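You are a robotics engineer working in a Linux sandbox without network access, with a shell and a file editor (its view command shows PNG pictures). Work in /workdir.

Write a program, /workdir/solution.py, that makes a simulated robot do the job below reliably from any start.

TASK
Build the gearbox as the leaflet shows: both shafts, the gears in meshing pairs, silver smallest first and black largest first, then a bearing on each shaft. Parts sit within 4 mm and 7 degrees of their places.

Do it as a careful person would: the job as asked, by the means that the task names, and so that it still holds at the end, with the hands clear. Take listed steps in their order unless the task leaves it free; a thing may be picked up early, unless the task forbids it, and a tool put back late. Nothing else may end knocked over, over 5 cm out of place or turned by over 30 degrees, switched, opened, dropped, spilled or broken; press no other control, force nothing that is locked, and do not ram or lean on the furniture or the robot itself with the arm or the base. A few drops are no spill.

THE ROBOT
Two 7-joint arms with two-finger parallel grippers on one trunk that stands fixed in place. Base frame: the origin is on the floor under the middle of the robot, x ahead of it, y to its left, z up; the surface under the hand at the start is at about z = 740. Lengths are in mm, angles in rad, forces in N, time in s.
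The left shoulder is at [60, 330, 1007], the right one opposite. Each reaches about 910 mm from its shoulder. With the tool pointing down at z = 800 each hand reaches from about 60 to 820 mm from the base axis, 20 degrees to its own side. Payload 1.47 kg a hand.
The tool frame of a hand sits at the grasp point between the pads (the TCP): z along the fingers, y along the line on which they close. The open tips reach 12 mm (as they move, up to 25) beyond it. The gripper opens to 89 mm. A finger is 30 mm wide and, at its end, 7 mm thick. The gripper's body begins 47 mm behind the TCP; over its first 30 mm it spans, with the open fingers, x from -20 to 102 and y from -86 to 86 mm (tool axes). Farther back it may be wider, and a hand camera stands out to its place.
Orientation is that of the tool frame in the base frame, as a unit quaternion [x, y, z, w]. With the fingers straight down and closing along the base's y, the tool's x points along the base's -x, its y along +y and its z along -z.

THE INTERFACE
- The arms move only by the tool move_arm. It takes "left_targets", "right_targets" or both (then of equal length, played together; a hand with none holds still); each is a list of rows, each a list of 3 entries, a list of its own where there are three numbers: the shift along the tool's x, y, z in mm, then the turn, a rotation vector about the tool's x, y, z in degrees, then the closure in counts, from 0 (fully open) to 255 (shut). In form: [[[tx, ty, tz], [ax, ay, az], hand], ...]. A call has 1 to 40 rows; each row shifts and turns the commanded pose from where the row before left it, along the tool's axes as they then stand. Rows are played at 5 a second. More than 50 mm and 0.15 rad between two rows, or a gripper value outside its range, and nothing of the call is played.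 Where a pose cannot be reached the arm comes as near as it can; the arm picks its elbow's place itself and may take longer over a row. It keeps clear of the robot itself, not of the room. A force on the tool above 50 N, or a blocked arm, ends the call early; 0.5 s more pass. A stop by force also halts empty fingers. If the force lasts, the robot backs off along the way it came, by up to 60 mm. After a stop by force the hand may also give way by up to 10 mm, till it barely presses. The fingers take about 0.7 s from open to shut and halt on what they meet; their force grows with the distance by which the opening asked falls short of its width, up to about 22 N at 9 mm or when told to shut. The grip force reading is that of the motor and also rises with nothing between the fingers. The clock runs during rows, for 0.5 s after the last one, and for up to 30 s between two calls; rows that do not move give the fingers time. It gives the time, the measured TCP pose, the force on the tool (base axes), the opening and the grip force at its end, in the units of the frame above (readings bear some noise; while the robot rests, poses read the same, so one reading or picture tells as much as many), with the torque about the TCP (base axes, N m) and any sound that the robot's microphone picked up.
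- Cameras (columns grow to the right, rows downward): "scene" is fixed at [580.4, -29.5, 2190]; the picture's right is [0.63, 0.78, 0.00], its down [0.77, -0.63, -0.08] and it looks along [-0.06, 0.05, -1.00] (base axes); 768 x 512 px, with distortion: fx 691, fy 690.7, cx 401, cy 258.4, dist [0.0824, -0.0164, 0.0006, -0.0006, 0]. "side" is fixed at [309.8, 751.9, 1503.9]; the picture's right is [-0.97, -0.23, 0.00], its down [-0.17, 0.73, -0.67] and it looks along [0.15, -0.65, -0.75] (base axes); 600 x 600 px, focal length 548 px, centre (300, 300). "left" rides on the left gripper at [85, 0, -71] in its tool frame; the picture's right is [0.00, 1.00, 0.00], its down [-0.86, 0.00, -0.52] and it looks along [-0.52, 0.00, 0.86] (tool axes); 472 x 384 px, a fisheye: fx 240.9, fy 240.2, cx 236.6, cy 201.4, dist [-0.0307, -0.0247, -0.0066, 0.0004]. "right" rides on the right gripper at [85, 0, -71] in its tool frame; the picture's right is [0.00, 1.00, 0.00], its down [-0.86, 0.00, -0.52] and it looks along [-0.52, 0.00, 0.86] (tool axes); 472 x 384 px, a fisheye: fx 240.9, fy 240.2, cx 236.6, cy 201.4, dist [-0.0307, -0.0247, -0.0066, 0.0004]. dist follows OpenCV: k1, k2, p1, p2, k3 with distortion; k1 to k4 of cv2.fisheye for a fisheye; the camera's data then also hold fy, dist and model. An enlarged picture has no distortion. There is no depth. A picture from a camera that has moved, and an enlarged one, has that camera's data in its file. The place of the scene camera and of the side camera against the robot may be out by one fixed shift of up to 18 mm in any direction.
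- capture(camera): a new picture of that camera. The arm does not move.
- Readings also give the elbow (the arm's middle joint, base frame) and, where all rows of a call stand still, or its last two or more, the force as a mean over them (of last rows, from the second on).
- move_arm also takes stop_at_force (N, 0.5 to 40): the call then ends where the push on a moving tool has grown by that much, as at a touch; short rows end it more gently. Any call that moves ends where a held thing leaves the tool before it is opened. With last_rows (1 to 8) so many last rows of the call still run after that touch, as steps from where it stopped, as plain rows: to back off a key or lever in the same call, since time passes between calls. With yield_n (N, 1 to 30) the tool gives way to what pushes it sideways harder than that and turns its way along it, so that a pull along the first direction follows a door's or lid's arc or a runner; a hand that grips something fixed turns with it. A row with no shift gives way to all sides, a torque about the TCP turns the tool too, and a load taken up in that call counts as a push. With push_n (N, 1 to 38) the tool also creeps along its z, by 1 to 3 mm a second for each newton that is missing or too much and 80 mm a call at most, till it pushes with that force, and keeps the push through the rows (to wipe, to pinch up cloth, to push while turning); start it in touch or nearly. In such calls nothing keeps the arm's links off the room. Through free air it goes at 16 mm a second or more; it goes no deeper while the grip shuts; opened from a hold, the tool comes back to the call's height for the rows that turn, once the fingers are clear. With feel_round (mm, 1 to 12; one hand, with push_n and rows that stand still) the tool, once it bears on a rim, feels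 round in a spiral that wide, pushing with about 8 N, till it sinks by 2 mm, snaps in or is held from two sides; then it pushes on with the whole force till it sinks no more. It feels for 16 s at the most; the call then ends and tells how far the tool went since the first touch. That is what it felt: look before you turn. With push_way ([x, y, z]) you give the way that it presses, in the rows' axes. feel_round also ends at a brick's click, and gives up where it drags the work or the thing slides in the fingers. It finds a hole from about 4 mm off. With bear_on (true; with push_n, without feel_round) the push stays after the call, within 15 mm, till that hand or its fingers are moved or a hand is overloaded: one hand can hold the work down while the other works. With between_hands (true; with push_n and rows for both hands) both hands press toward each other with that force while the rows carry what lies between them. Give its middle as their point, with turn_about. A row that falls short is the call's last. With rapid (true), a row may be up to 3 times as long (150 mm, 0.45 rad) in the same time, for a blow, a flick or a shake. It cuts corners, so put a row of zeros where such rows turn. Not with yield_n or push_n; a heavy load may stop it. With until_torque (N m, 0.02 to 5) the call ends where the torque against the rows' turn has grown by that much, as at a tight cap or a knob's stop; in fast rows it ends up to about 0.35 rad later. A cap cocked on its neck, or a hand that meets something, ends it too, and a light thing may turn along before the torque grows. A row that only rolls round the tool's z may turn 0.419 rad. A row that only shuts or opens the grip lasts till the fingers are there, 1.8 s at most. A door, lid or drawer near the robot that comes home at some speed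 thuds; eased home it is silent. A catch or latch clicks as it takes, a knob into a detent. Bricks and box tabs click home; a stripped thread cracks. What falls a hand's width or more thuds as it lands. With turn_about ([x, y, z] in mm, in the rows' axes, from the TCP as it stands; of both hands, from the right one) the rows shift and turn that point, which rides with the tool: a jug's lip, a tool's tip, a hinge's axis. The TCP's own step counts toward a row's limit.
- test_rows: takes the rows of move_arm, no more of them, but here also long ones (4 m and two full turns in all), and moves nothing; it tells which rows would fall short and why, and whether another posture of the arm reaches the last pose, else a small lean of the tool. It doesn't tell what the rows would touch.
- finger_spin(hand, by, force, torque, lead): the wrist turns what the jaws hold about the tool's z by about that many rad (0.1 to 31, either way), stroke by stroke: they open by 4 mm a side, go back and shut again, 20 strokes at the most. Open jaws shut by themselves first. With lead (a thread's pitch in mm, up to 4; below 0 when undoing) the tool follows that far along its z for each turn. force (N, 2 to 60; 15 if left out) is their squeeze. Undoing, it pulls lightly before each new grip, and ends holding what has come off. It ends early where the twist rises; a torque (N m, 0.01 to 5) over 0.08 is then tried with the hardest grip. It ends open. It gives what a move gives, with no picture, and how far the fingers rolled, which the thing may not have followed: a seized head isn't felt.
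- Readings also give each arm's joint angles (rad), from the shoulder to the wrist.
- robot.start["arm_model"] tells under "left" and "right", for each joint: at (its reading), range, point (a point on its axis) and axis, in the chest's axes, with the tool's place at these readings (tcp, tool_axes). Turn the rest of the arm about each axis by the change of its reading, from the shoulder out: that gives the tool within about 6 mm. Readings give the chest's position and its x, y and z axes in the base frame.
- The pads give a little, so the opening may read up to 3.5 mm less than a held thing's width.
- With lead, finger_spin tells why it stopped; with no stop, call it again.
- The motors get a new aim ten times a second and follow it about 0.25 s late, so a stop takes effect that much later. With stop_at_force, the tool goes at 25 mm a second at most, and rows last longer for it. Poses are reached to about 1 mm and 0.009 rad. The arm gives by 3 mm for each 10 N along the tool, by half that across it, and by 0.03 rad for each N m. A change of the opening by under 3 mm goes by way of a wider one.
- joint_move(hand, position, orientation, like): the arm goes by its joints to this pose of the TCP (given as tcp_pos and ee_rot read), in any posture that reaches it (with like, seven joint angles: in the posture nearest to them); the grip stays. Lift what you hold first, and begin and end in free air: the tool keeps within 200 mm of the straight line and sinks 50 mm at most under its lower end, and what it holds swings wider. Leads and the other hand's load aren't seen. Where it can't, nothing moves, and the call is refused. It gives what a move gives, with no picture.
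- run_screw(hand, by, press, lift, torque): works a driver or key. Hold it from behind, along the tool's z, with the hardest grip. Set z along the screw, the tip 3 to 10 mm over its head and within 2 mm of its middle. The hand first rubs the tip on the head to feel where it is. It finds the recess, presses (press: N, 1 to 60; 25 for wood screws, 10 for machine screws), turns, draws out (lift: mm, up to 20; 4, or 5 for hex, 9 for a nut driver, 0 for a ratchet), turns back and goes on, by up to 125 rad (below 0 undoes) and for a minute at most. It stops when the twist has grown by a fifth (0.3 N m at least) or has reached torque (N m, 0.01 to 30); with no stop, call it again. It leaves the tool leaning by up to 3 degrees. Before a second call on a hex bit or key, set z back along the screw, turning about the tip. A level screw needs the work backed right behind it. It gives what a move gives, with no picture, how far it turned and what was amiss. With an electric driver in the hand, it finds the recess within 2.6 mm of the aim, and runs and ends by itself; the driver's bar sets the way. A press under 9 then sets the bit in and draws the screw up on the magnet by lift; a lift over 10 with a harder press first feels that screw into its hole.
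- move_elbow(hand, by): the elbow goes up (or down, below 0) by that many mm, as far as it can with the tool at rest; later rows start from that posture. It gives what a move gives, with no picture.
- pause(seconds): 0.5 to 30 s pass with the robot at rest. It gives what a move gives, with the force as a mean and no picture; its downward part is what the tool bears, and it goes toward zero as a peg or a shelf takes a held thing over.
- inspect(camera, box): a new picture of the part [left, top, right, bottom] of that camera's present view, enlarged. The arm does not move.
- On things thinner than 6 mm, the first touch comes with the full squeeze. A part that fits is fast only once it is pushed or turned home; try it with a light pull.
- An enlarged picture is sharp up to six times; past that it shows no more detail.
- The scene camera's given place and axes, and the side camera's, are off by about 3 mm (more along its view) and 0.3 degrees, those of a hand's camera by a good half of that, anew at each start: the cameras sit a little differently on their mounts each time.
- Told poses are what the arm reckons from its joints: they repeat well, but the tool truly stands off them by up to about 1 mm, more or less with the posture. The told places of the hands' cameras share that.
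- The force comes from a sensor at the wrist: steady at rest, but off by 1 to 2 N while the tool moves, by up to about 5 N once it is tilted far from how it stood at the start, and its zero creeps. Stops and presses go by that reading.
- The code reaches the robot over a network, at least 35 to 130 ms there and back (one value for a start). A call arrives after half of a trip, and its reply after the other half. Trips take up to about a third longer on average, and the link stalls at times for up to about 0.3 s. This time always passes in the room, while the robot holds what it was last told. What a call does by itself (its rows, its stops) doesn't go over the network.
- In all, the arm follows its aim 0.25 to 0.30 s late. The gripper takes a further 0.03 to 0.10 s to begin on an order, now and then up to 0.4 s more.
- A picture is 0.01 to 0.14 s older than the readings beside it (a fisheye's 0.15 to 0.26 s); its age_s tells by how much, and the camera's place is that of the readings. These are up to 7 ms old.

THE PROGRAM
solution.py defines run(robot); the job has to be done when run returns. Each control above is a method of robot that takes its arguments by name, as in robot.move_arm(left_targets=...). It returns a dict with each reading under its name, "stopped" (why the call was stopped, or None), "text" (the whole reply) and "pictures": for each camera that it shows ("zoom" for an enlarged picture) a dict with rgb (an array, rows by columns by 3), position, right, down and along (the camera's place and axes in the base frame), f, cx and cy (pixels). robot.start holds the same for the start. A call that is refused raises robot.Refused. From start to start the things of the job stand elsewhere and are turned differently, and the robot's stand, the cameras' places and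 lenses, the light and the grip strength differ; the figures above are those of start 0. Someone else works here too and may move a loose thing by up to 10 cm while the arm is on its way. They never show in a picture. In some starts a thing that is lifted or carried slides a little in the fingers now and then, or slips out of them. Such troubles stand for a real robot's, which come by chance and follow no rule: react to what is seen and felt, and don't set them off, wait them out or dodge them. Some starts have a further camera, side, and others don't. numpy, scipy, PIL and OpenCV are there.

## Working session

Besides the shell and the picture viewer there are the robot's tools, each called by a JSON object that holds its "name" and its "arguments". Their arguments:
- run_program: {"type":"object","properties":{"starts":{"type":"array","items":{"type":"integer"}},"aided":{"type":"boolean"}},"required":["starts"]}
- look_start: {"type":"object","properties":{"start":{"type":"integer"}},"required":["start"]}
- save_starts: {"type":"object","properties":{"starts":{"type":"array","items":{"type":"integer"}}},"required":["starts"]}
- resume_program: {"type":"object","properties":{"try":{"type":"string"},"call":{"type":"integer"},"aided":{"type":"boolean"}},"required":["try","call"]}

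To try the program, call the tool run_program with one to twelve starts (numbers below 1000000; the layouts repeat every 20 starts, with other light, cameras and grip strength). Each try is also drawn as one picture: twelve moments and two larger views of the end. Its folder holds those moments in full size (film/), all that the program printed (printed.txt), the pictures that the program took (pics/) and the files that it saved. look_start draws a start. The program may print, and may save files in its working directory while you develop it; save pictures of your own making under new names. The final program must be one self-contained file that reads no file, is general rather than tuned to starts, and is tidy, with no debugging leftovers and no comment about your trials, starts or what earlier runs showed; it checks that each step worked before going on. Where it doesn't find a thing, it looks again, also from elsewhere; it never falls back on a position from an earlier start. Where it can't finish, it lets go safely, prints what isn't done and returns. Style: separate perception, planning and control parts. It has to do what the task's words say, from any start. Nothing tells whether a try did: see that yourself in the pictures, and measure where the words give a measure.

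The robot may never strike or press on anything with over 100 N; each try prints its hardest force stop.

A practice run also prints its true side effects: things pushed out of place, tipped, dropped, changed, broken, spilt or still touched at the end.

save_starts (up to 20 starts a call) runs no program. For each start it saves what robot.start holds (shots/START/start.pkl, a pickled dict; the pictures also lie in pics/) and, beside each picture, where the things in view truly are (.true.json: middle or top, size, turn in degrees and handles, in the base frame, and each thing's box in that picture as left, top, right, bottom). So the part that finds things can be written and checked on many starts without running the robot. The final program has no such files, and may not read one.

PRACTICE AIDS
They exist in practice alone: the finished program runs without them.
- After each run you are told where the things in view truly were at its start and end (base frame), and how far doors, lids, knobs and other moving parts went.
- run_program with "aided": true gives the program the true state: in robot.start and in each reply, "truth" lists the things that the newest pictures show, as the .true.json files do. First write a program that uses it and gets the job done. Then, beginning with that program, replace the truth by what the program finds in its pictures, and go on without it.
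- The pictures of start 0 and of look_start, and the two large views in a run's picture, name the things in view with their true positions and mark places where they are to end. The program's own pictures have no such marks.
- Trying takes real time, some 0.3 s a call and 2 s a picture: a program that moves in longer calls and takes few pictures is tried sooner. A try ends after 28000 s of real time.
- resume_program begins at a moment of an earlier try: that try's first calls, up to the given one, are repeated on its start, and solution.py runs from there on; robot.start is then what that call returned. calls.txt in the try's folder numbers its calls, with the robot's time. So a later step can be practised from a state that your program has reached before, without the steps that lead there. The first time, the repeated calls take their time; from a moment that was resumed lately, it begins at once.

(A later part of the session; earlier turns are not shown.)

{"name": "run_program", "arguments": {"starts": [1,2,3,4,5,6,7,8,9,10]}}

```text
start 1: the program ran to its end; ended at 492 s after 345 calls; force stops 0; side effects: none; picture: runs/011_start1/film.png
truly, at the start (base frame, mm): crankcase half middle [432.0, -43.0, 768.0], turned -86.0 degrees; main shaft middle [528.0, 237.0, 805.0], turned -90.0 degrees; smallest silver gear middle [271.0, 223.0, 747.0], turned 78.0 degrees; small silver gear middle [409.0, 163.0, 756.0], turned 55.0 degrees; large silver gear middle [287.0, -10.0, 747.0], turned -88.0 degrees; largest silver gear middle [471.0, 343.0, 747.0], turned -111.0 degrees; ball bearing middle [602.0, 302.0, 745.0], turned 65.0 degrees; lay shaft middle [542.0, -347.0, 800.0], turned -92.0 degrees; largest black gear middle [463.0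, -336.0, 756.0], turned -150.0 degrees; large black gear middle [305.0, -115.0, 747.0], turned 90.0 degrees; small black gear middle [334.0, -356.0, 756.0], turned -34.0 degrees; smallest black gear middle [419.0, -439.0, 747.0], turned 60.0 degrees; ball bearing middle [676.0, -265.0, 745.0], turned 119.0 degrees; main shaft board middle [440.0, 195.0, 755.0], turned -90.0 degrees; pebble middle [562.0, 347.0, 742.0], turned -40.0 degrees; sweet wrapper middle [583.0, 359.0, 740.0], its own corners [[561.0, 356.0, 740.0], [599.0, 345.0, 740.0], [605.0, 362.0, 740.0], [567.0, 374.0, 740.0]], 100% lying open
truly, at the end (base frame, mm): crankcase half middle [432.0, -43.0, 768.0], turned -86.0 degrees; main shaft middle [434.0, -65.0, 810.0], turned -4.0 degrees; smallest silver gear middle [433.0, -65.0, 786.0], turned -177.0 degrees; small silver gear middle [434.0, -65.0, 800.0], turned 80.0 degrees; large silver gear middle [433.0, -65.0, 814.0], turned 9.0 degrees; largest silver gear middle [434.0, -65.0, 828.0], turned -130.0 degrees; ball bearing middle [436.0, -105.0, 840.0], turned 162.0 degrees; lay shaft middle [437.0, -105.0, 805.0], turned -177.0 degrees; largest black gear middle [437.0, -105.0, 786.0], turned 158.0 degrees; large black gear middle [436.0, -106.0, 800.0], turned 5.0 degrees; small black gear middle [437.0, -105.0, 814.0], turned 154.0 degrees; smallest black gear middle [437.0, -105.0, 828.0], turned 77.0 degrees; ball bearing middle [433.0, -65.0, 840.0], turned -106.0 degrees; fallen leaf middle [370.0, 530.0, 742.0], turned 153.0 degrees; fallen leaf middle [305.0, 442.0, 742.0], turned -125.0 degrees
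truly, parts that move: choke knob slides from 0 (shut) to 13 (open) mm: 0 at the start, 0 to 0 on the way, 0 at the end
The gearbox is built.

start 2: the program ran to its end; ended at 487 s after 422 calls; force stops 0; side effects: none; picture: runs/011_start2/film.png
truly, at the start (base frame, mm): crankcase half middle [391.0, -1.0, 768.0], turned 99.0 degrees; main shaft middle [528.0, 287.0, 805.0], turned -90.0 degrees; smallest silver gear middle [310.0, 339.0, 751.0], turned 148.0 degrees; small silver gear middle [415.0, 176.0, 756.0], turned 86.0 degrees; large silver gear middle [311.0, 236.0, 756.0], turned -161.0 degrees; largest silver gear middle [486.0, 391.0, 747.0], turned 30.0 degrees; ball bearing middle [625.0, 370.0, 745.0], turned 130.0 degrees; lay shaft middle [540.0, -292.0, 800.0], turned -89.0 degrees; largest black gear middle [370.0, -427.0, 747.0], turned -155.0 degrees; large black gear middle [475.0, -286.0, 756.0], turned 117.0 degrees; small black gear middle [476.0, -395.0, 747.0], turned -103.0 degrees; smallest black gear middle [312.0, -238.0, 752.0], turned 22.0 degrees; ball bearing middle [529.0, 35.0, 745.0], turned 61.0 degrees; main shaft board middle [440.0, 245.0, 755.0], turned -90.0 degrees; pebble middle [562.0, 397.0, 742.0], turned -40.0 degrees; sweet wrapper middle [583.0, 409.0, 740.0], its own corners [[561.0, 406.0, 740.0], [599.0, 395.0, 740.0], [605.0, 412.0, 740.0], [567.0, 424.0, 740.0]], 100% lying open
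truly, at the end (base frame, mm): crankcase half middle [391.0, -1.0, 768.0], turned 99.0 degrees; main shaft middle [388.0, 21.0, 810.0], turned -162.0 degrees; smallest silver gear middle [388.0, 21.0, 786.0], turned 141.0 degrees; small silver gear middle [388.0, 21.0, 800.0], turned -61.0 degrees; large silver gear middle [388.0, 21.0, 814.0], turned -164.0 degrees; largest silver gear middle [388.0, 21.0, 828.0], turned 21.0 degrees; ball bearing middle [625.0, 370.0, 745.0], turned 130.0 degrees; lay shaft middle [382.0, 61.0, 805.0], turned 120.0 degrees; largest black gear middle [382.0, 61.0, 786.0], turned -122.0 degrees; large black gear middle [382.0, 61.0, 800.0], turned -147.0 degrees; small black gear middle [382.0, 61.0, 814.0], turned -76.0 degrees; smallest black gear middle [532.0, -106.0, 747.0], turned 20.0 degrees; ball bearing middle [529.0, 35.0, 745.0], turned 61.0 degrees; fallen leaf middle [305.0, 492.0, 742.0], turned -125.0 degrees; fallen leaf middle [370.0, 580.0, 742.0], turned 153.0 degrees
truly, parts that move: choke knob slides from 0 (shut) to 13 (open) mm: 0 at the start, 0 to 0 on the way, 0 at the end
smallest black gear on the lay seat: the right arm fell 33 mm short
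smallest black gear on the lay seat: the right arm fell 26 mm short
smallest black gear on the lay seat: the right arm fell 33 mm short
smallest black gear on the lay seat: the right arm fell 30 mm short
smallest black gear on the lay seat: the right arm fell 32 mm short
smallest black gear on the lay seat: the smallest black gear sits badly in the fingers
smallest black gear on the lay seat: no pose is in reach to fit the smallest black gear
smallest black gear on the lay seat: no pose is in reach to fit the smallest black gear
Stopped: the smallest black gear could not be fitted
Not done: smallest black gear on the lay seat, ball bearing on the main seat, ball bearing on the lay seat

start 3: the program ran to its end; ended at 390 s after 354 calls; force stops 0; side effects: none; picture: runs/011_start3/film.png
truly, at the start (base frame, mm): crankcase half middle [413.0, 58.0, 768.0], turned -93.0 degrees; main shaft middle [478.0, 337.0, 805.0], turned -90.0 degrees; smallest silver gear middle [318.0, 395.0, 747.0], turned 143.0 degrees; small silver gear middle [277.0, 163.0, 747.0], turned -13.0 degrees; large silver gear middle [294.0, 17.0, 747.0], turned -98.0 degrees; largest silver gear middle [324.0, 316.0, 756.0], turned -174.0 degrees; ball bearing middle [538.0, -21.0, 745.0], turned -24.0 degrees; lay shaft middle [474.0, -229.0, 800.0], turned -87.0 degrees; largest black gear middle [336.0, -225.0, 756.0], turned 146.0 degrees; large black gear middle [441.0, -368.0, 747.0], turned 107.0 degrees; small black gear middle [284.0, -98.0, 752.0], turned 13.0 degrees; smallest black gear middle [326.0, -331.0, 747.0], turned -172.0 degrees; ball bearing middle [616.0, -339.0, 745.0], turned 55.0 degrees; lay shaft board middle [384.0, -191.0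, 755.0], turned -87.0 degrees; big screwdriver middle [606.0, -461.0, 753.0], turned 33.0 degrees; oily cotton waste middle [667.0, -234.0, 756.0]
truly, at the end (base frame, mm): crankcase half middle [413.0, 58.0, 768.0], turned -93.0 degrees; main shaft middle [412.0, 37.0, 810.0], turned -31.0 degrees; smallest silver gear middle [411.0, 37.0, 786.0], turned 147.0 degrees; small silver gear middle [411.0, 37.0, 800.0], turned -25.0 degrees; large silver gear middle [412.0, 37.0, 814.0], turned 173.0 degrees; largest silver gear middle [412.0, 37.0, 828.0], turned 178.0 degrees; ball bearing middle [538.0, -21.0, 745.0], turned -24.0 degrees; lay shaft middle [410.0, -4.0, 805.0], turned 91.0 degrees; largest black gear middle [410.0, -4.0, 786.0], turned 113.0 degrees; large black gear middle [410.0, -4.0, 800.0], turned 80.0 degrees; small black gear middle [410.0, -4.0, 814.0], turned 10.0 degrees; smallest black gear middle [326.0, -331.0, 747.0], turned -172.0 degrees; ball bearing middle [616.0, -339.0, 745.0], turned 55.0 degrees; fallen leaf middle [255.0, 542.0, 742.0], turned -125.0 degrees; fallen leaf middle [320.0, 630.0, 742.0], turned 153.0 degrees
truly, parts that move: choke knob slides from 0 (shut) to 13 (open) mm: 0 at the start, 0 to 0 on the way, 0 at the end
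smallest black gear on the lay seat: the right arm cannot reach a pose to look from
smallest black gear on the lay seat: the right arm cannot reach a pose to look from
smallest black gear on the lay seat: the right arm cannot reach a pose to look from
smallest black gear on the lay seat: the right arm cannot reach a pose to look from
smallest black gear on the lay seat: the right arm cannot reach a pose to look from
smallest black gear on the lay seat: the right arm cannot reach a pose to look from
smallest black gear on the lay seat: the right arm cannot reach a pose to look from
smallest black gear on the lay seat: the right arm cannot reach a pose to look from
Stopped: the smallest black gear could not be fitted
Not done: smallest black gear on the lay seat, ball bearing on the main seat, ball bearing on the lay seat

start 4: the program ran to its end; ended at 558 s after 450 calls; force stops 0; side effects: none; picture: runs/011_start4/film.png
truly, at the start (base frame, mm): crankcase half middle [463.0, -21.0, 768.0], turned -89.0 degrees; main shaft middle [528.0, 311.0, 805.0], turned -77.0 degrees; smallest silver gear middle [325.0, -14.0, 747.0], turned -132.0 degrees; small silver gear middle [469.0, 233.0, 756.0], turned -165.0 degrees; large silver gear middle [340.0, 73.0, 747.0], turned -26.0 degrees; largest silver gear middle [341.0, 303.0, 756.0], turned -21.0 degrees; ball bearing middle [597.0, -61.0, 745.0], turned -59.0 degrees; lay shaft middle [528.0, -307.0, 800.0], turned -90.0 degrees; largest black gear middle [320.0, -92.0, 747.0], turned -157.0 degrees; large black gear middle [301.0, -211.0, 753.0], turned 31.0 degrees; small black gear middle [427.0, -203.0, 756.0], turned 46.0 degrees; smallest black gear middle [336.0, -325.0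, 756.0], turned -74.0 degrees; ball bearing middle [681.0, -133.0, 745.0], turned -165.0 degrees; lay shaft board middle [440.0, -265.0, 755.0], turned -90.0 degrees; main shaft board middle [452.0, 250.0, 755.0], turned -77.0 degrees; oily cotton waste middle [717.0, -284.0, 756.0]
truly, at the end (base frame, mm): crankcase half middle [463.0, -21.0, 768.0], turned -89.0 degrees; main shaft middle [463.0, -42.0, 810.0], turned -4.0 degrees; smallest silver gear middle [463.0, -42.0, 786.0], turned -1.0 degrees; small silver gear middle [463.0, -43.0, 800.0], turned -164.0 degrees; large silver gear middle [463.0, -42.0, 814.0], turned 32.0 degrees; largest silver gear middle [463.0, -42.0, 828.0], turned 15.0 degrees; ball bearing middle [463.0, -42.0, 840.0], turned -137.0 degrees; lay shaft middle [464.0, -83.0, 805.0], turned -97.0 degrees; largest black gear middle [464.0, -83.0, 786.0], turned 69.0 degrees; large black gear middle [464.0, -83.0, 800.0], turned -59.0 degrees; small black gear middle [464.0, -83.0, 814.0], turned 42.0 degrees; smallest black gear middle [464.0, -82.0, 828.0], turned -64.0 degrees; ball bearing middle [681.0, -133.0, 745.0], turned -165.0 degrees; fallen leaf middle [305.0, 492.0, 742.0], turned -125.0 degrees; fallen leaf middle [370.0, 580.0, 742.0], turned 153.0 degrees
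largest black gear on the lay seat: the largest black gear slipped out of the fingers
ball bearing on the lay seat: there is no room to grip the ball bearing
ball bearing on the lay seat: there is no room to grip the ball bearing
ball bearing on the lay seat: there is no room to grip the ball bearing
ball bearing on the lay seat: there is no room to grip the ball bearing
ball bearing on the lay seat: there is no room to grip the ball bearing
ball bearing on the lay seat: there is no room to grip the ball bearing
ball bearing on the lay seat: there is no room to grip the ball bearing
ball bearing on the lay seat: there is no room to grip the ball bearing
Stopped: the ball bearing could not be fitted
Not done: ball bearing on the lay seat

start 5: the program ran to its end; ended at 183 s after 197 calls; force stops 0; side effects: none; picture: runs/011_start5/film.png
truly, at the start (base frame, mm): crankcase half middle [410.0, -10.0, 768.0], turned -90.0 degrees; main shaft middle [478.0, 287.0, 805.0], turned -90.0 degrees; smallest silver gear middle [391.0, 273.0, 756.0], turned -151.0 degrees; small silver gear middle [378.0, 379.0, 747.0], turned -67.0 degrees; large silver gear middle [250.0, 98.0, 747.0], turned 3.0 degrees; largest silver gear middle [282.0, 344.0, 751.0], turned 81.0 degrees; ball bearing middle [554.0, 109.0, 745.0], turned 15.0 degrees; lay shaft middle [472.0, -297.0, 800.0], turned -91.0 degrees; largest black gear middle [400.0, -301.0, 756.0], turned -101.0 degrees; large black gear middle [291.0, -43.0, 747.0], turned 33.0 degrees; small black gear middle [412.0, -410.0, 747.0], turned -61.0 degrees; smallest black gear middle [233.0, -303.0, 747.0], turned -65.0 degrees; ball bearing middle [581.0, -178.0, 745.0], turned 166.0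 degrees; main shaft board middle [390.0, 245.0, 755.0], turned -90.0 degrees; lay shaft board middle [385.0, -254.0, 755.0], turned -91.0 degrees; gearbox leaflet middle [695.0, 124.0, 873.0], turned -91.0 degrees
truly, at the end (base frame, mm): crankcase half middle [410.0, -10.0, 768.0], turned -90.0 degrees; main shaft middle [410.0, -32.0, 810.0], turned -20.0 degrees; smallest silver gear middle [391.0, 273.0, 756.0], turned -151.0 degrees; small silver gear middle [378.0, 379.0, 747.0], turned -67.0 degrees; large silver gear middle [250.0, 98.0, 747.0], turned 3.0 degrees; largest silver gear middle [282.0, 344.0, 751.0], turned 81.0 degrees; ball bearing middle [554.0, 109.0, 745.0], turned 15.0 degrees; lay shaft middle [337.0, -172.0, 757.0], turned 11.0 degrees; largest black gear middle [400.0, -301.0, 756.0], turned -101.0 degrees; large black gear middle [291.0, -43.0, 747.0], turned 33.0 degrees; small black gear middle [412.0, -410.0, 747.0], turned -61.0 degrees; smallest black gear middle [233.0, -303.0, 747.0], turned -65.0 degrees; ball bearing middle [581.0, -178.0, 745.0], turned 166.0 degrees; fallen leaf middle [320.0, 580.0, 742.0], turned 153.0 degrees; fallen leaf middle [255.0, 492.0, 742.0], turned -125.0 degrees
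lay shaft on the lay seat: the lay shaft sits badly in the fingers
lay shaft on the lay seat: the right arm cannot reach a pose to look from
lay shaft on the lay seat: the right arm cannot reach a pose to look from
lay shaft on the lay seat: the right arm cannot reach a pose to look from
lay shaft on the lay seat: the right arm cannot reach a pose to look from
lay shaft on the lay seat: the right arm cannot reach a pose to look from
lay shaft on the lay seat: the right arm cannot reach a pose to look from
lay shaft on the lay seat: the right arm cannot reach a pose to look from
Stopped: the lay shaft could not be fitted
Not done: lay shaft on the lay seat, smallest silver gear on the main seat, largest black gear on the lay seat, small silver gear on the main seat, large black gear on the lay seat, large silver gear on the main seat, small black gear on the lay seat, largest silver gear on the main seat, smallest black gear on the lay seat, ball bearing on the main seat, ball bearing on the lay seat

start 6: the program ran to its end; ended at 234 s after 249 calls; force stops 0; side effects: none; picture: runs/011_start6/film.png
truly, at the start (base frame, mm): crankcase half middle [425.0, -50.0, 768.0], turned -94.0 degrees; main shaft middle [478.0, 237.0, 805.0], turned -90.0 degrees; smallest silver gear middle [261.0, -34.0, 747.0], turned -175.0 degrees; small silver gear middle [438.0, 334.0, 747.0], turned -88.0 degrees; large silver gear middle [280.0, 99.0, 752.0], turned -131.0 degrees; largest silver gear middle [286.0, 323.0, 747.0], turned 177.0 degrees; ball bearing middle [533.0, 137.0, 750.0], turned 98.0 degrees; lay shaft middle [472.0, -364.0, 800.0], turned -93.0 degrees; largest black gear middle [396.0, -416.0, 751.0], turned 50.0 degrees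; large black gear middle [271.0, -134.0, 747.0], turned -53.0 degrees; small black gear middle [309.0, -236.0, 756.0], turned -135.0 degrees; smallest black gear middle [280.0, -426.0, 747.0], turned 138.0 degrees; ball bearing middle [489.0, -241.0, 754.0], turned -26.0 degrees; main shaft board middle [390.0, 195.0, 755.0], turned -90.0 degrees; lay shaft board middle [387.0, -317.0, 755.0], turned -93.0 degrees; gearbox leaflet middle [701.0, 96.0, 873.0], turned -98.0 degrees
truly, at the end (base frame, mm): crankcase half middle [425.0, -50.0, 768.0], turned -94.0 degrees; main shaft middle [424.0, -71.0, 810.0], turned -35.0 degrees; smallest silver gear middle [261.0, -34.0, 747.0], turned -175.0 degrees; small silver gear middle [438.0, 334.0, 747.0], turned -88.0 degrees; large silver gear middle [280.0, 99.0, 752.0], turned -131.0 degrees; largest silver gear middle [286.0, 323.0, 747.0], turned 177.0 degrees; ball bearing middle [533.0, 136.0, 750.0], turned 98.0 degrees; lay shaft middle [419.0, -95.0, 818.0], turned 172.0 degrees; largest black gear middle [396.0, -416.0, 751.0], turned 51.0 degrees; large black gear middle [271.0, -134.0, 747.0], turned -53.0 degrees; small black gear middle [309.0, -236.0, 756.0], turned -135.0 degrees; smallest black gear middle [280.0, -426.0, 747.0], turned 138.0 degrees; ball bearing middle [489.0, -241.0, 754.0], turned -26.0 degrees; fallen leaf middle [320.0, 530.0, 742.0], turned 153.0 degrees; fallen leaf middle [255.0, 442.0, 742.0], turned -125.0 degrees
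truly, parts that move: choke knob slides from 0 (shut) to 13 (open) mm: 0 at the start, 0 to 0 on the way, 0 at the end
lay shaft on the lay seat: the lay shaft does not sit in its place
lay shaft on the lay seat: the right arm cannot reach a pose to look from
lay shaft on the lay seat: the right arm cannot reach a pose to look from
lay shaft on the lay seat: the right arm cannot reach a pose to look from
lay shaft on the lay seat: the right arm cannot reach a pose to look from
lay shaft on the lay seat: the right arm cannot reach a pose to look from
lay shaft on the lay seat: the right arm cannot reach a pose to look from
lay shaft on the lay seat: the right arm cannot reach a pose to look from
Stopped: the lay shaft could not be fitted
Not done: lay shaft on the lay seat, smallest silver gear on the main seat, largest black gear on the lay seat, small silver gear on the main seat, large black gear on the lay seat, large silver gear on the main seat, small black gear on the lay seat, largest silver gear on the main seat, smallest black gear on the lay seat, ball bearing on the main seat, ball bearing on the lay seat

start 7: the program ran to its end; ended at 605 s after 549 calls; force stops 0; side effects: none; picture: runs/011_start7/film.png
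truly, at the start (base frame, mm): crankcase half middle [397.0, -54.0, 768.0], turned 20.0 degrees; main shaft middle [478.0, 237.0, 805.0], turned -90.0 degrees; smallest silver gear middle [243.0, 153.0, 747.0], turned -83.0 degrees; small silver gear middle [281.0, 355.0, 747.0], turned -167.0 degrees; large silver gear middle [380.0, 286.0, 754.0], turned -50.0 degrees; largest silver gear middle [411.0, 370.0, 747.0], turned -43.0 degrees; ball bearing middle [519.0, 157.0, 754.0], turned -140.0 degrees; lay shaft middle [478.0, -357.0, 800.0], turned -90.0 degrees; largest black gear middle [390.0, -300.0, 756.0], turned 113.0 degrees; large black gear middle [272.0, -255.0, 756.0], turned -22.0 degrees; small black gear middle [400.0, -436.0, 747.0], turned 93.0 degrees; smallest black gear middle [323.0, -427.0, 747.0], turned -5.0 degrees; ball bearing middle [529.0, -202.0, 745.0], turned -111.0 degrees; lay shaft board middle [390.0, -315.0, 755.0], turned -90.0 degrees; main shaft board middle [390.0, 195.0, 755.0], turned -90.0 degrees; oily cotton waste middle [667.0, -334.0, 756.0]
truly, at the end (base frame, mm): crankcase half middle [397.0, -54.0, 768.0], turned 20.0 degrees; main shaft middle [418.0, -46.0, 810.0], turned 108.0 degrees; smallest silver gear middle [418.0, -46.0, 786.0], turned -63.0 degrees; small silver gear middle [418.0, -46.0, 800.0], turned 92.0 degrees; large silver gear middle [418.0, -47.0, 814.0], turned -117.0 degrees; largest silver gear middle [418.0, -46.0, 828.0], turned -129.0 degrees; ball bearing middle [472.0, 94.0, 745.0], turned 67.0 degrees; lay shaft middle [456.0, -32.0, 805.0], turned 0.0 degrees; largest black gear middle [455.0, -33.0, 786.0], turned 113.0 degrees; large black gear middle [456.0, -32.0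, 800.0], turned -21.0 degrees; small black gear middle [456.0, -32.0, 814.0], turned 41.0 degrees; smallest black gear middle [455.0, -32.0, 828.0], turned -87.0 degrees; ball bearing middle [418.0, -46.0, 840.0], turned 177.0 degrees; fallen leaf middle [320.0, 530.0, 742.0], turned 153.0 degrees; fallen leaf middle [255.0, 442.0, 742.0], turned -125.0 degrees
smallest silver gear on the main seat: the fingers met something on the way to the smallest silver gear
smallest silver gear on the main seat: the fingers met something on the way to the smallest silver gear
smallest silver gear on the main seat: the fingers met something on the way to the smallest silver gear
smallest silver gear on the main seat: the fingers met something on the way to the smallest silver gear
smallest silver gear on the main seat: the fingers met something on the way to the smallest silver gear
smallest silver gear on the main seat: the fingers met something on the way to the smallest silver gear
smallest silver gear on the main seat: the fingers met something on the way to the smallest silver gear
ball bearing on the lay seat: the ball bearing slipped out of the fingers
ball bearing on the lay seat: the right arm cannot reach a pose to look from
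ball bearing on the lay seat: the right arm cannot reach a pose to look from
ball bearing on the lay seat: the right arm cannot reach a pose to look from
ball bearing on the lay seat: the right arm cannot reach a pose to look from
ball bearing on the lay seat: the right arm cannot reach a pose to look from
ball bearing on the lay seat: the right arm cannot reach a pose to look from
ball bearing on the lay seat: the right arm cannot reach a pose to look from
Stopped: the ball bearing could not be fitted
Not done: ball bearing on the lay seat

start 8: the program ran to its end; ended at 370 s after 249 calls; force stops 0; side effects: none; picture: runs/011_start8/film.png
truly, at the start (base frame, mm): crankcase half middle [436.0, -174.0, 768.0], turned -100.0 degrees; main shaft middle [528.0, 137.0, 805.0], turned -90.0 degrees; smallest silver gear middle [293.0, -20.0, 747.0], turned -29.0 degrees; small silver gear middle [419.0, 2.0, 753.0], turned -115.0 degrees; large silver gear middle [339.0, 266.0, 747.0], turned 90.0 degrees; largest silver gear middle [498.0, 13.0, 756.0], turned -156.0 degrees; ball bearing middle [566.0, 5.0, 751.0], turned 145.0 degrees; lay shaft middle [528.0, -457.0, 800.0], turned -90.0 degrees; largest black gear middle [417.0, -596.0, 747.0], turned 56.0 degrees; large black gear middle [385.0, -491.0, 756.0], turned 52.0 degrees; small black gear middle [473.0, -467.0, 756.0], turned 93.0 degrees; smallest black gear middle [305.0, -541.0, 747.0], turned -158.0 degrees; ball bearing middle [581.0, -497.0, 750.0], turned -20.0 degrees; main shaft board middle [440.0, 95.0, 755.0], turned -90.0 degrees; lay shaft board middle [440.0, -415.0, 755.0], turned -90.0 degrees; gearbox leaflet middle [752.0, -32.0, 873.0], turned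 -85.0 degrees
truly, at the end (base frame, mm): crankcase half middle [436.0, -174.0, 768.0], turned -100.0 degrees; main shaft middle [350.0, 40.0, 757.0], turned -12.0 degrees; smallest silver gear middle [293.0, -20.0, 747.0], turned -29.0 degrees; small silver gear middle [419.0, 2.0, 753.0], turned -115.0 degrees; large silver gear middle [339.0, 266.0, 747.0], turned 90.0 degrees; largest silver gear middle [498.0, 13.0, 756.0], turned -156.0 degrees; ball bearing middle [566.0, 5.0, 751.0], turned 145.0 degrees; lay shaft middle [528.0, -457.0, 800.0], turned -90.0 degrees; largest black gear middle [417.0, -596.0, 747.0], turned 56.0 degrees; large black gear middle [385.0, -491.0, 756.0], turned 52.0 degrees; small black gear middle [473.0, -467.0, 756.0], turned 93.0 degrees; smallest black gear middle [305.0, -541.0, 747.0], turned -158.0 degrees; ball bearing middle [581.0, -497.0, 750.0], turned -20.0 degrees; fallen leaf middle [370.0, 430.0, 742.0], turned 153.0 degrees; fallen leaf middle [305.0, 342.0, 742.0], turned -125.0 degrees; lay shaft board middle [440.0, -415.0, 755.0], turned -90.0 degrees
truly, parts that move: choke knob slides from 0 (shut) to 13 (open) mm: 0 at the start, 0 to 0 on the way, 0 at the end
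main shaft on the main seat: the main shaft sits badly in the fingers
Stopped: the main shaft is not to be found
Not done: main shaft on the main seat, lay shaft on the lay seat, smallest silver gear on the main seat, largest black gear on the lay seat, small silver gear on the main seat, large black gear on the lay seat, large silver gear on the main seat, small black gear on the lay seat, largest silver gear on the main seat, smallest black gear on the lay seat, ball bearing on the main seat, ball bearing on the lay seat

start 9: the program ran to its end; ended at 194 s after 152 calls; force stops 8, the hardest at 67 N; side effects: gb lay is still touched; picture: runs/011_start9/film.png
truly, at the start (base frame, mm): crankcase half middle [521.0, -140.0, 768.0], turned -89.0 degrees; main shaft middle [578.0, 137.0, 805.0], turned -90.0 degrees; smallest silver gear middle [339.0, 112.0, 747.0], turned 176.0 degrees; small silver gear middle [453.0, 249.0, 747.0], turned 141.0 degrees; large silver gear middle [363.0, 49.0, 756.0], turned -67.0 degrees; largest silver gear middle [492.0, 53.0, 756.0], turned -21.0 degrees; ball bearing middle [574.0, 283.0, 745.0], turned -123.0 degrees; lay shaft middle [578.0, -457.0, 800.0], turned -90.0 degrees; largest black gear middle [381.0, -165.0, 747.0], turned 30.0 degrees; large black gear middle [394.0, -267.0, 747.0], turned -83.0 degrees; small black gear middle [517.0, -581.0, 747.0], turned -111.0 degrees; smallest black gear middle [369.0, -348.0, 756.0], turned -31.0 degrees; ball bearing middle [647.0, -228.0, 745.0], turned -40.0 degrees; main shaft board middle [490.0, 95.0, 755.0], turned -90.0 degrees; fallen leaf middle [355.0, 342.0, 742.0], turned -125.0 degrees; pebble middle [612.0, 247.0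, 742.0], turned -40.0 degrees
truly, at the end (base frame, mm): crankcase half middle [521.0, -140.0, 768.0], turned -89.0 degrees; main shaft middle [522.0, -162.0, 810.0], turned -19.0 degrees; smallest silver gear middle [339.0, 112.0, 747.0], turned 176.0 degrees; small silver gear middle [453.0, 249.0, 747.0], turned 141.0 degrees; large silver gear middle [363.0, 49.0, 756.0], turned -67.0 degrees; largest silver gear middle [492.0, 53.0, 756.0], turned -21.0 degrees; ball bearing middle [574.0, 283.0, 745.0], turned -123.0 degrees; lay shaft middle [449.0, -434.0, 798.0], turned -102.0 degrees; largest black gear middle [381.0, -165.0, 747.0], turned 30.0 degrees; large black gear middle [394.0, -267.0, 747.0], turned -83.0 degrees; small black gear middle [517.0, -581.0, 747.0], turned -111.0 degrees; smallest black gear middle [369.0, -348.0, 756.0], turned -31.0 degrees; ball bearing middle [647.0, -228.0, 745.0], turned -40.0 degrees; lay shaft board middle [490.0, -415.0, 755.0], turned -90.0 degrees; oily cotton waste middle [767.0, -434.0, 756.0]; big screwdriver middle [706.0, -661.0, 753.0], turned 33.0 degrees
lay shaft on the lay seat: the lay shaft sits badly in the fingers
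lay shaft on the lay seat: the right arm was stopped: stopped in row 2 (right hand): the force on the tool passed its limit at 65 N (the readings are from after the stop); the commanded pose is now the measured one
lay shaft on the lay seat: the right arm was stopped: stopped in row 2 (right hand): the force on the tool passed its limit at 63 N (the readings are from after the stop); the commanded pose is now the measured one
lay shaft on the lay seat: the right arm was stopped: stopped in row 2 (right hand): the force on the tool passed its limit at 65 N (the readings are from after the stop); the commanded pose is now the measured one
lay shaft on the lay seat: the right arm was stopped: stopped in row 7 (right hand): the force on the tool passed its limit at 50 N (the readings are from after the stop); the commanded pose is now the measured one
lay shaft on the lay seat: the right arm was stopped: stopped in row 2 (right hand): the force on the tool passed its limit at 58 N (the readings are from after the stop); the commanded pose is now the measured one
lay shaft on the lay seat: the right arm was stopped: stopped in row 2 (right hand): the force on the tool passed its limit at 65 N (the readings are from after the stop); the commanded pose is now the measured one
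lay shaft on the lay seat: the right arm was stopped: stopped in row 7 (right hand): the force on the tool passed its limit at 50 N (the readings are from after the stop); the commanded pose is now the measured one
Stopped: the lay shaft could not be fitted
Stopped: the right arm was stopped: stopped in row 2 (right hand): the force on the tool passed its limit at 67 N (the readings are from after the stop); the commanded pose is now the measured one
Not done: lay shaft on the lay seat, smallest silver gear on the main seat, largest black gear on the lay seat, small silver gear on the main seat, large black gear on the lay seat, large silver gear on the main seat, small black gear on the lay seat, largest silver gear on the main seat, smallest black gear on the lay seat, ball bearing on the main seat, ball bearing on the lay seat

start 10: the program ran to its end; ended at 473 s after 367 calls; force stops 0; side effects: none; picture: runs/011_start10/film.png
truly, at the start (base frame, mm): crankcase half middle [362.0, -87.0, 768.0], turned 33.0 degrees; main shaft middle [478.0, 187.0, 805.0], turned -90.0 degrees; smallest silver gear middle [326.0, 216.0, 756.0], turned 41.0 degrees; small silver gear middle [235.0, 129.0, 747.0], turned -11.0 degrees; large silver gear middle [446.0, 245.0, 750.0], turned -153.0 degrees; largest silver gear middle [469.0, 109.0, 756.0], turned -82.0 degrees; ball bearing middle [549.0, 15.0, 745.0], turned -127.0 degrees; lay shaft middle [478.0, -407.0, 800.0], turned -90.0 degrees; largest black gear middle [306.0, -391.0, 756.0], turned 76.0 degrees; large black gear middle [325.0, -542.0, 747.0], turned 109.0 degrees; small black gear middle [400.0, -270.0, 753.0], turned 129.0 degrees; smallest black gear middle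 [310.0, -309.0, 756.0], turned 43.0 degrees; ball bearing middle [562.0, -275.0, 745.0], turned -40.0 degrees; gearbox leaflet middle [693.0, 26.0, 873.0], turned -90.0 degrees; main shaft board middle [390.0, 145.0, 755.0], turned -90.0 degrees; lay shaft board middle [390.0, -365.0, 755.0], turned -90.0 degrees
truly, at the end (base frame, mm): crankcase half middle [362.0, -87.0, 768.0], turned 33.0 degrees; main shaft middle [381.0, -75.0, 810.0], turned 122.0 degrees; smallest silver gear middle [381.0, -76.0, 786.0], turned -98.0 degrees; small silver gear middle [381.0, -75.0, 800.0], turned -143.0 degrees; large silver gear middle [381.0, -75.0, 814.0], turned 160.0 degrees; largest silver gear middle [381.0, -75.0, 828.0], turned -119.0 degrees; ball bearing middle [414.0, -53.0, 840.0], turned 95.0 degrees; lay shaft middle [414.0, -54.0, 805.0], turned 23.0 degrees; largest black gear middle [414.0, -54.0, 786.0], turned 83.0 degrees; large black gear middle [414.0, -54.0, 800.0], turned 97.0 degrees; small black gear middle [414.0, -54.0, 814.0], turned -117.0 degrees; smallest black gear middle [414.0, -54.0, 828.0], turned -12.0 degrees; ball bearing middle [381.0, -75.0, 840.0], turned 163.0 degrees; fallen leaf middle [320.0, 480.0, 742.0], turned 153.0 degrees; fallen leaf middle [255.0, 392.0, 742.0], turned -125.0 degrees; lay shaft board middle [390.0, -365.0, 755.0], turned -90.0 degrees
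truly, parts that move: choke knob slides from 0 (shut) to 13 (open) mm: 0 at the start, 0 to 0 on the way, 0 at the end
The gearbox is built.
```

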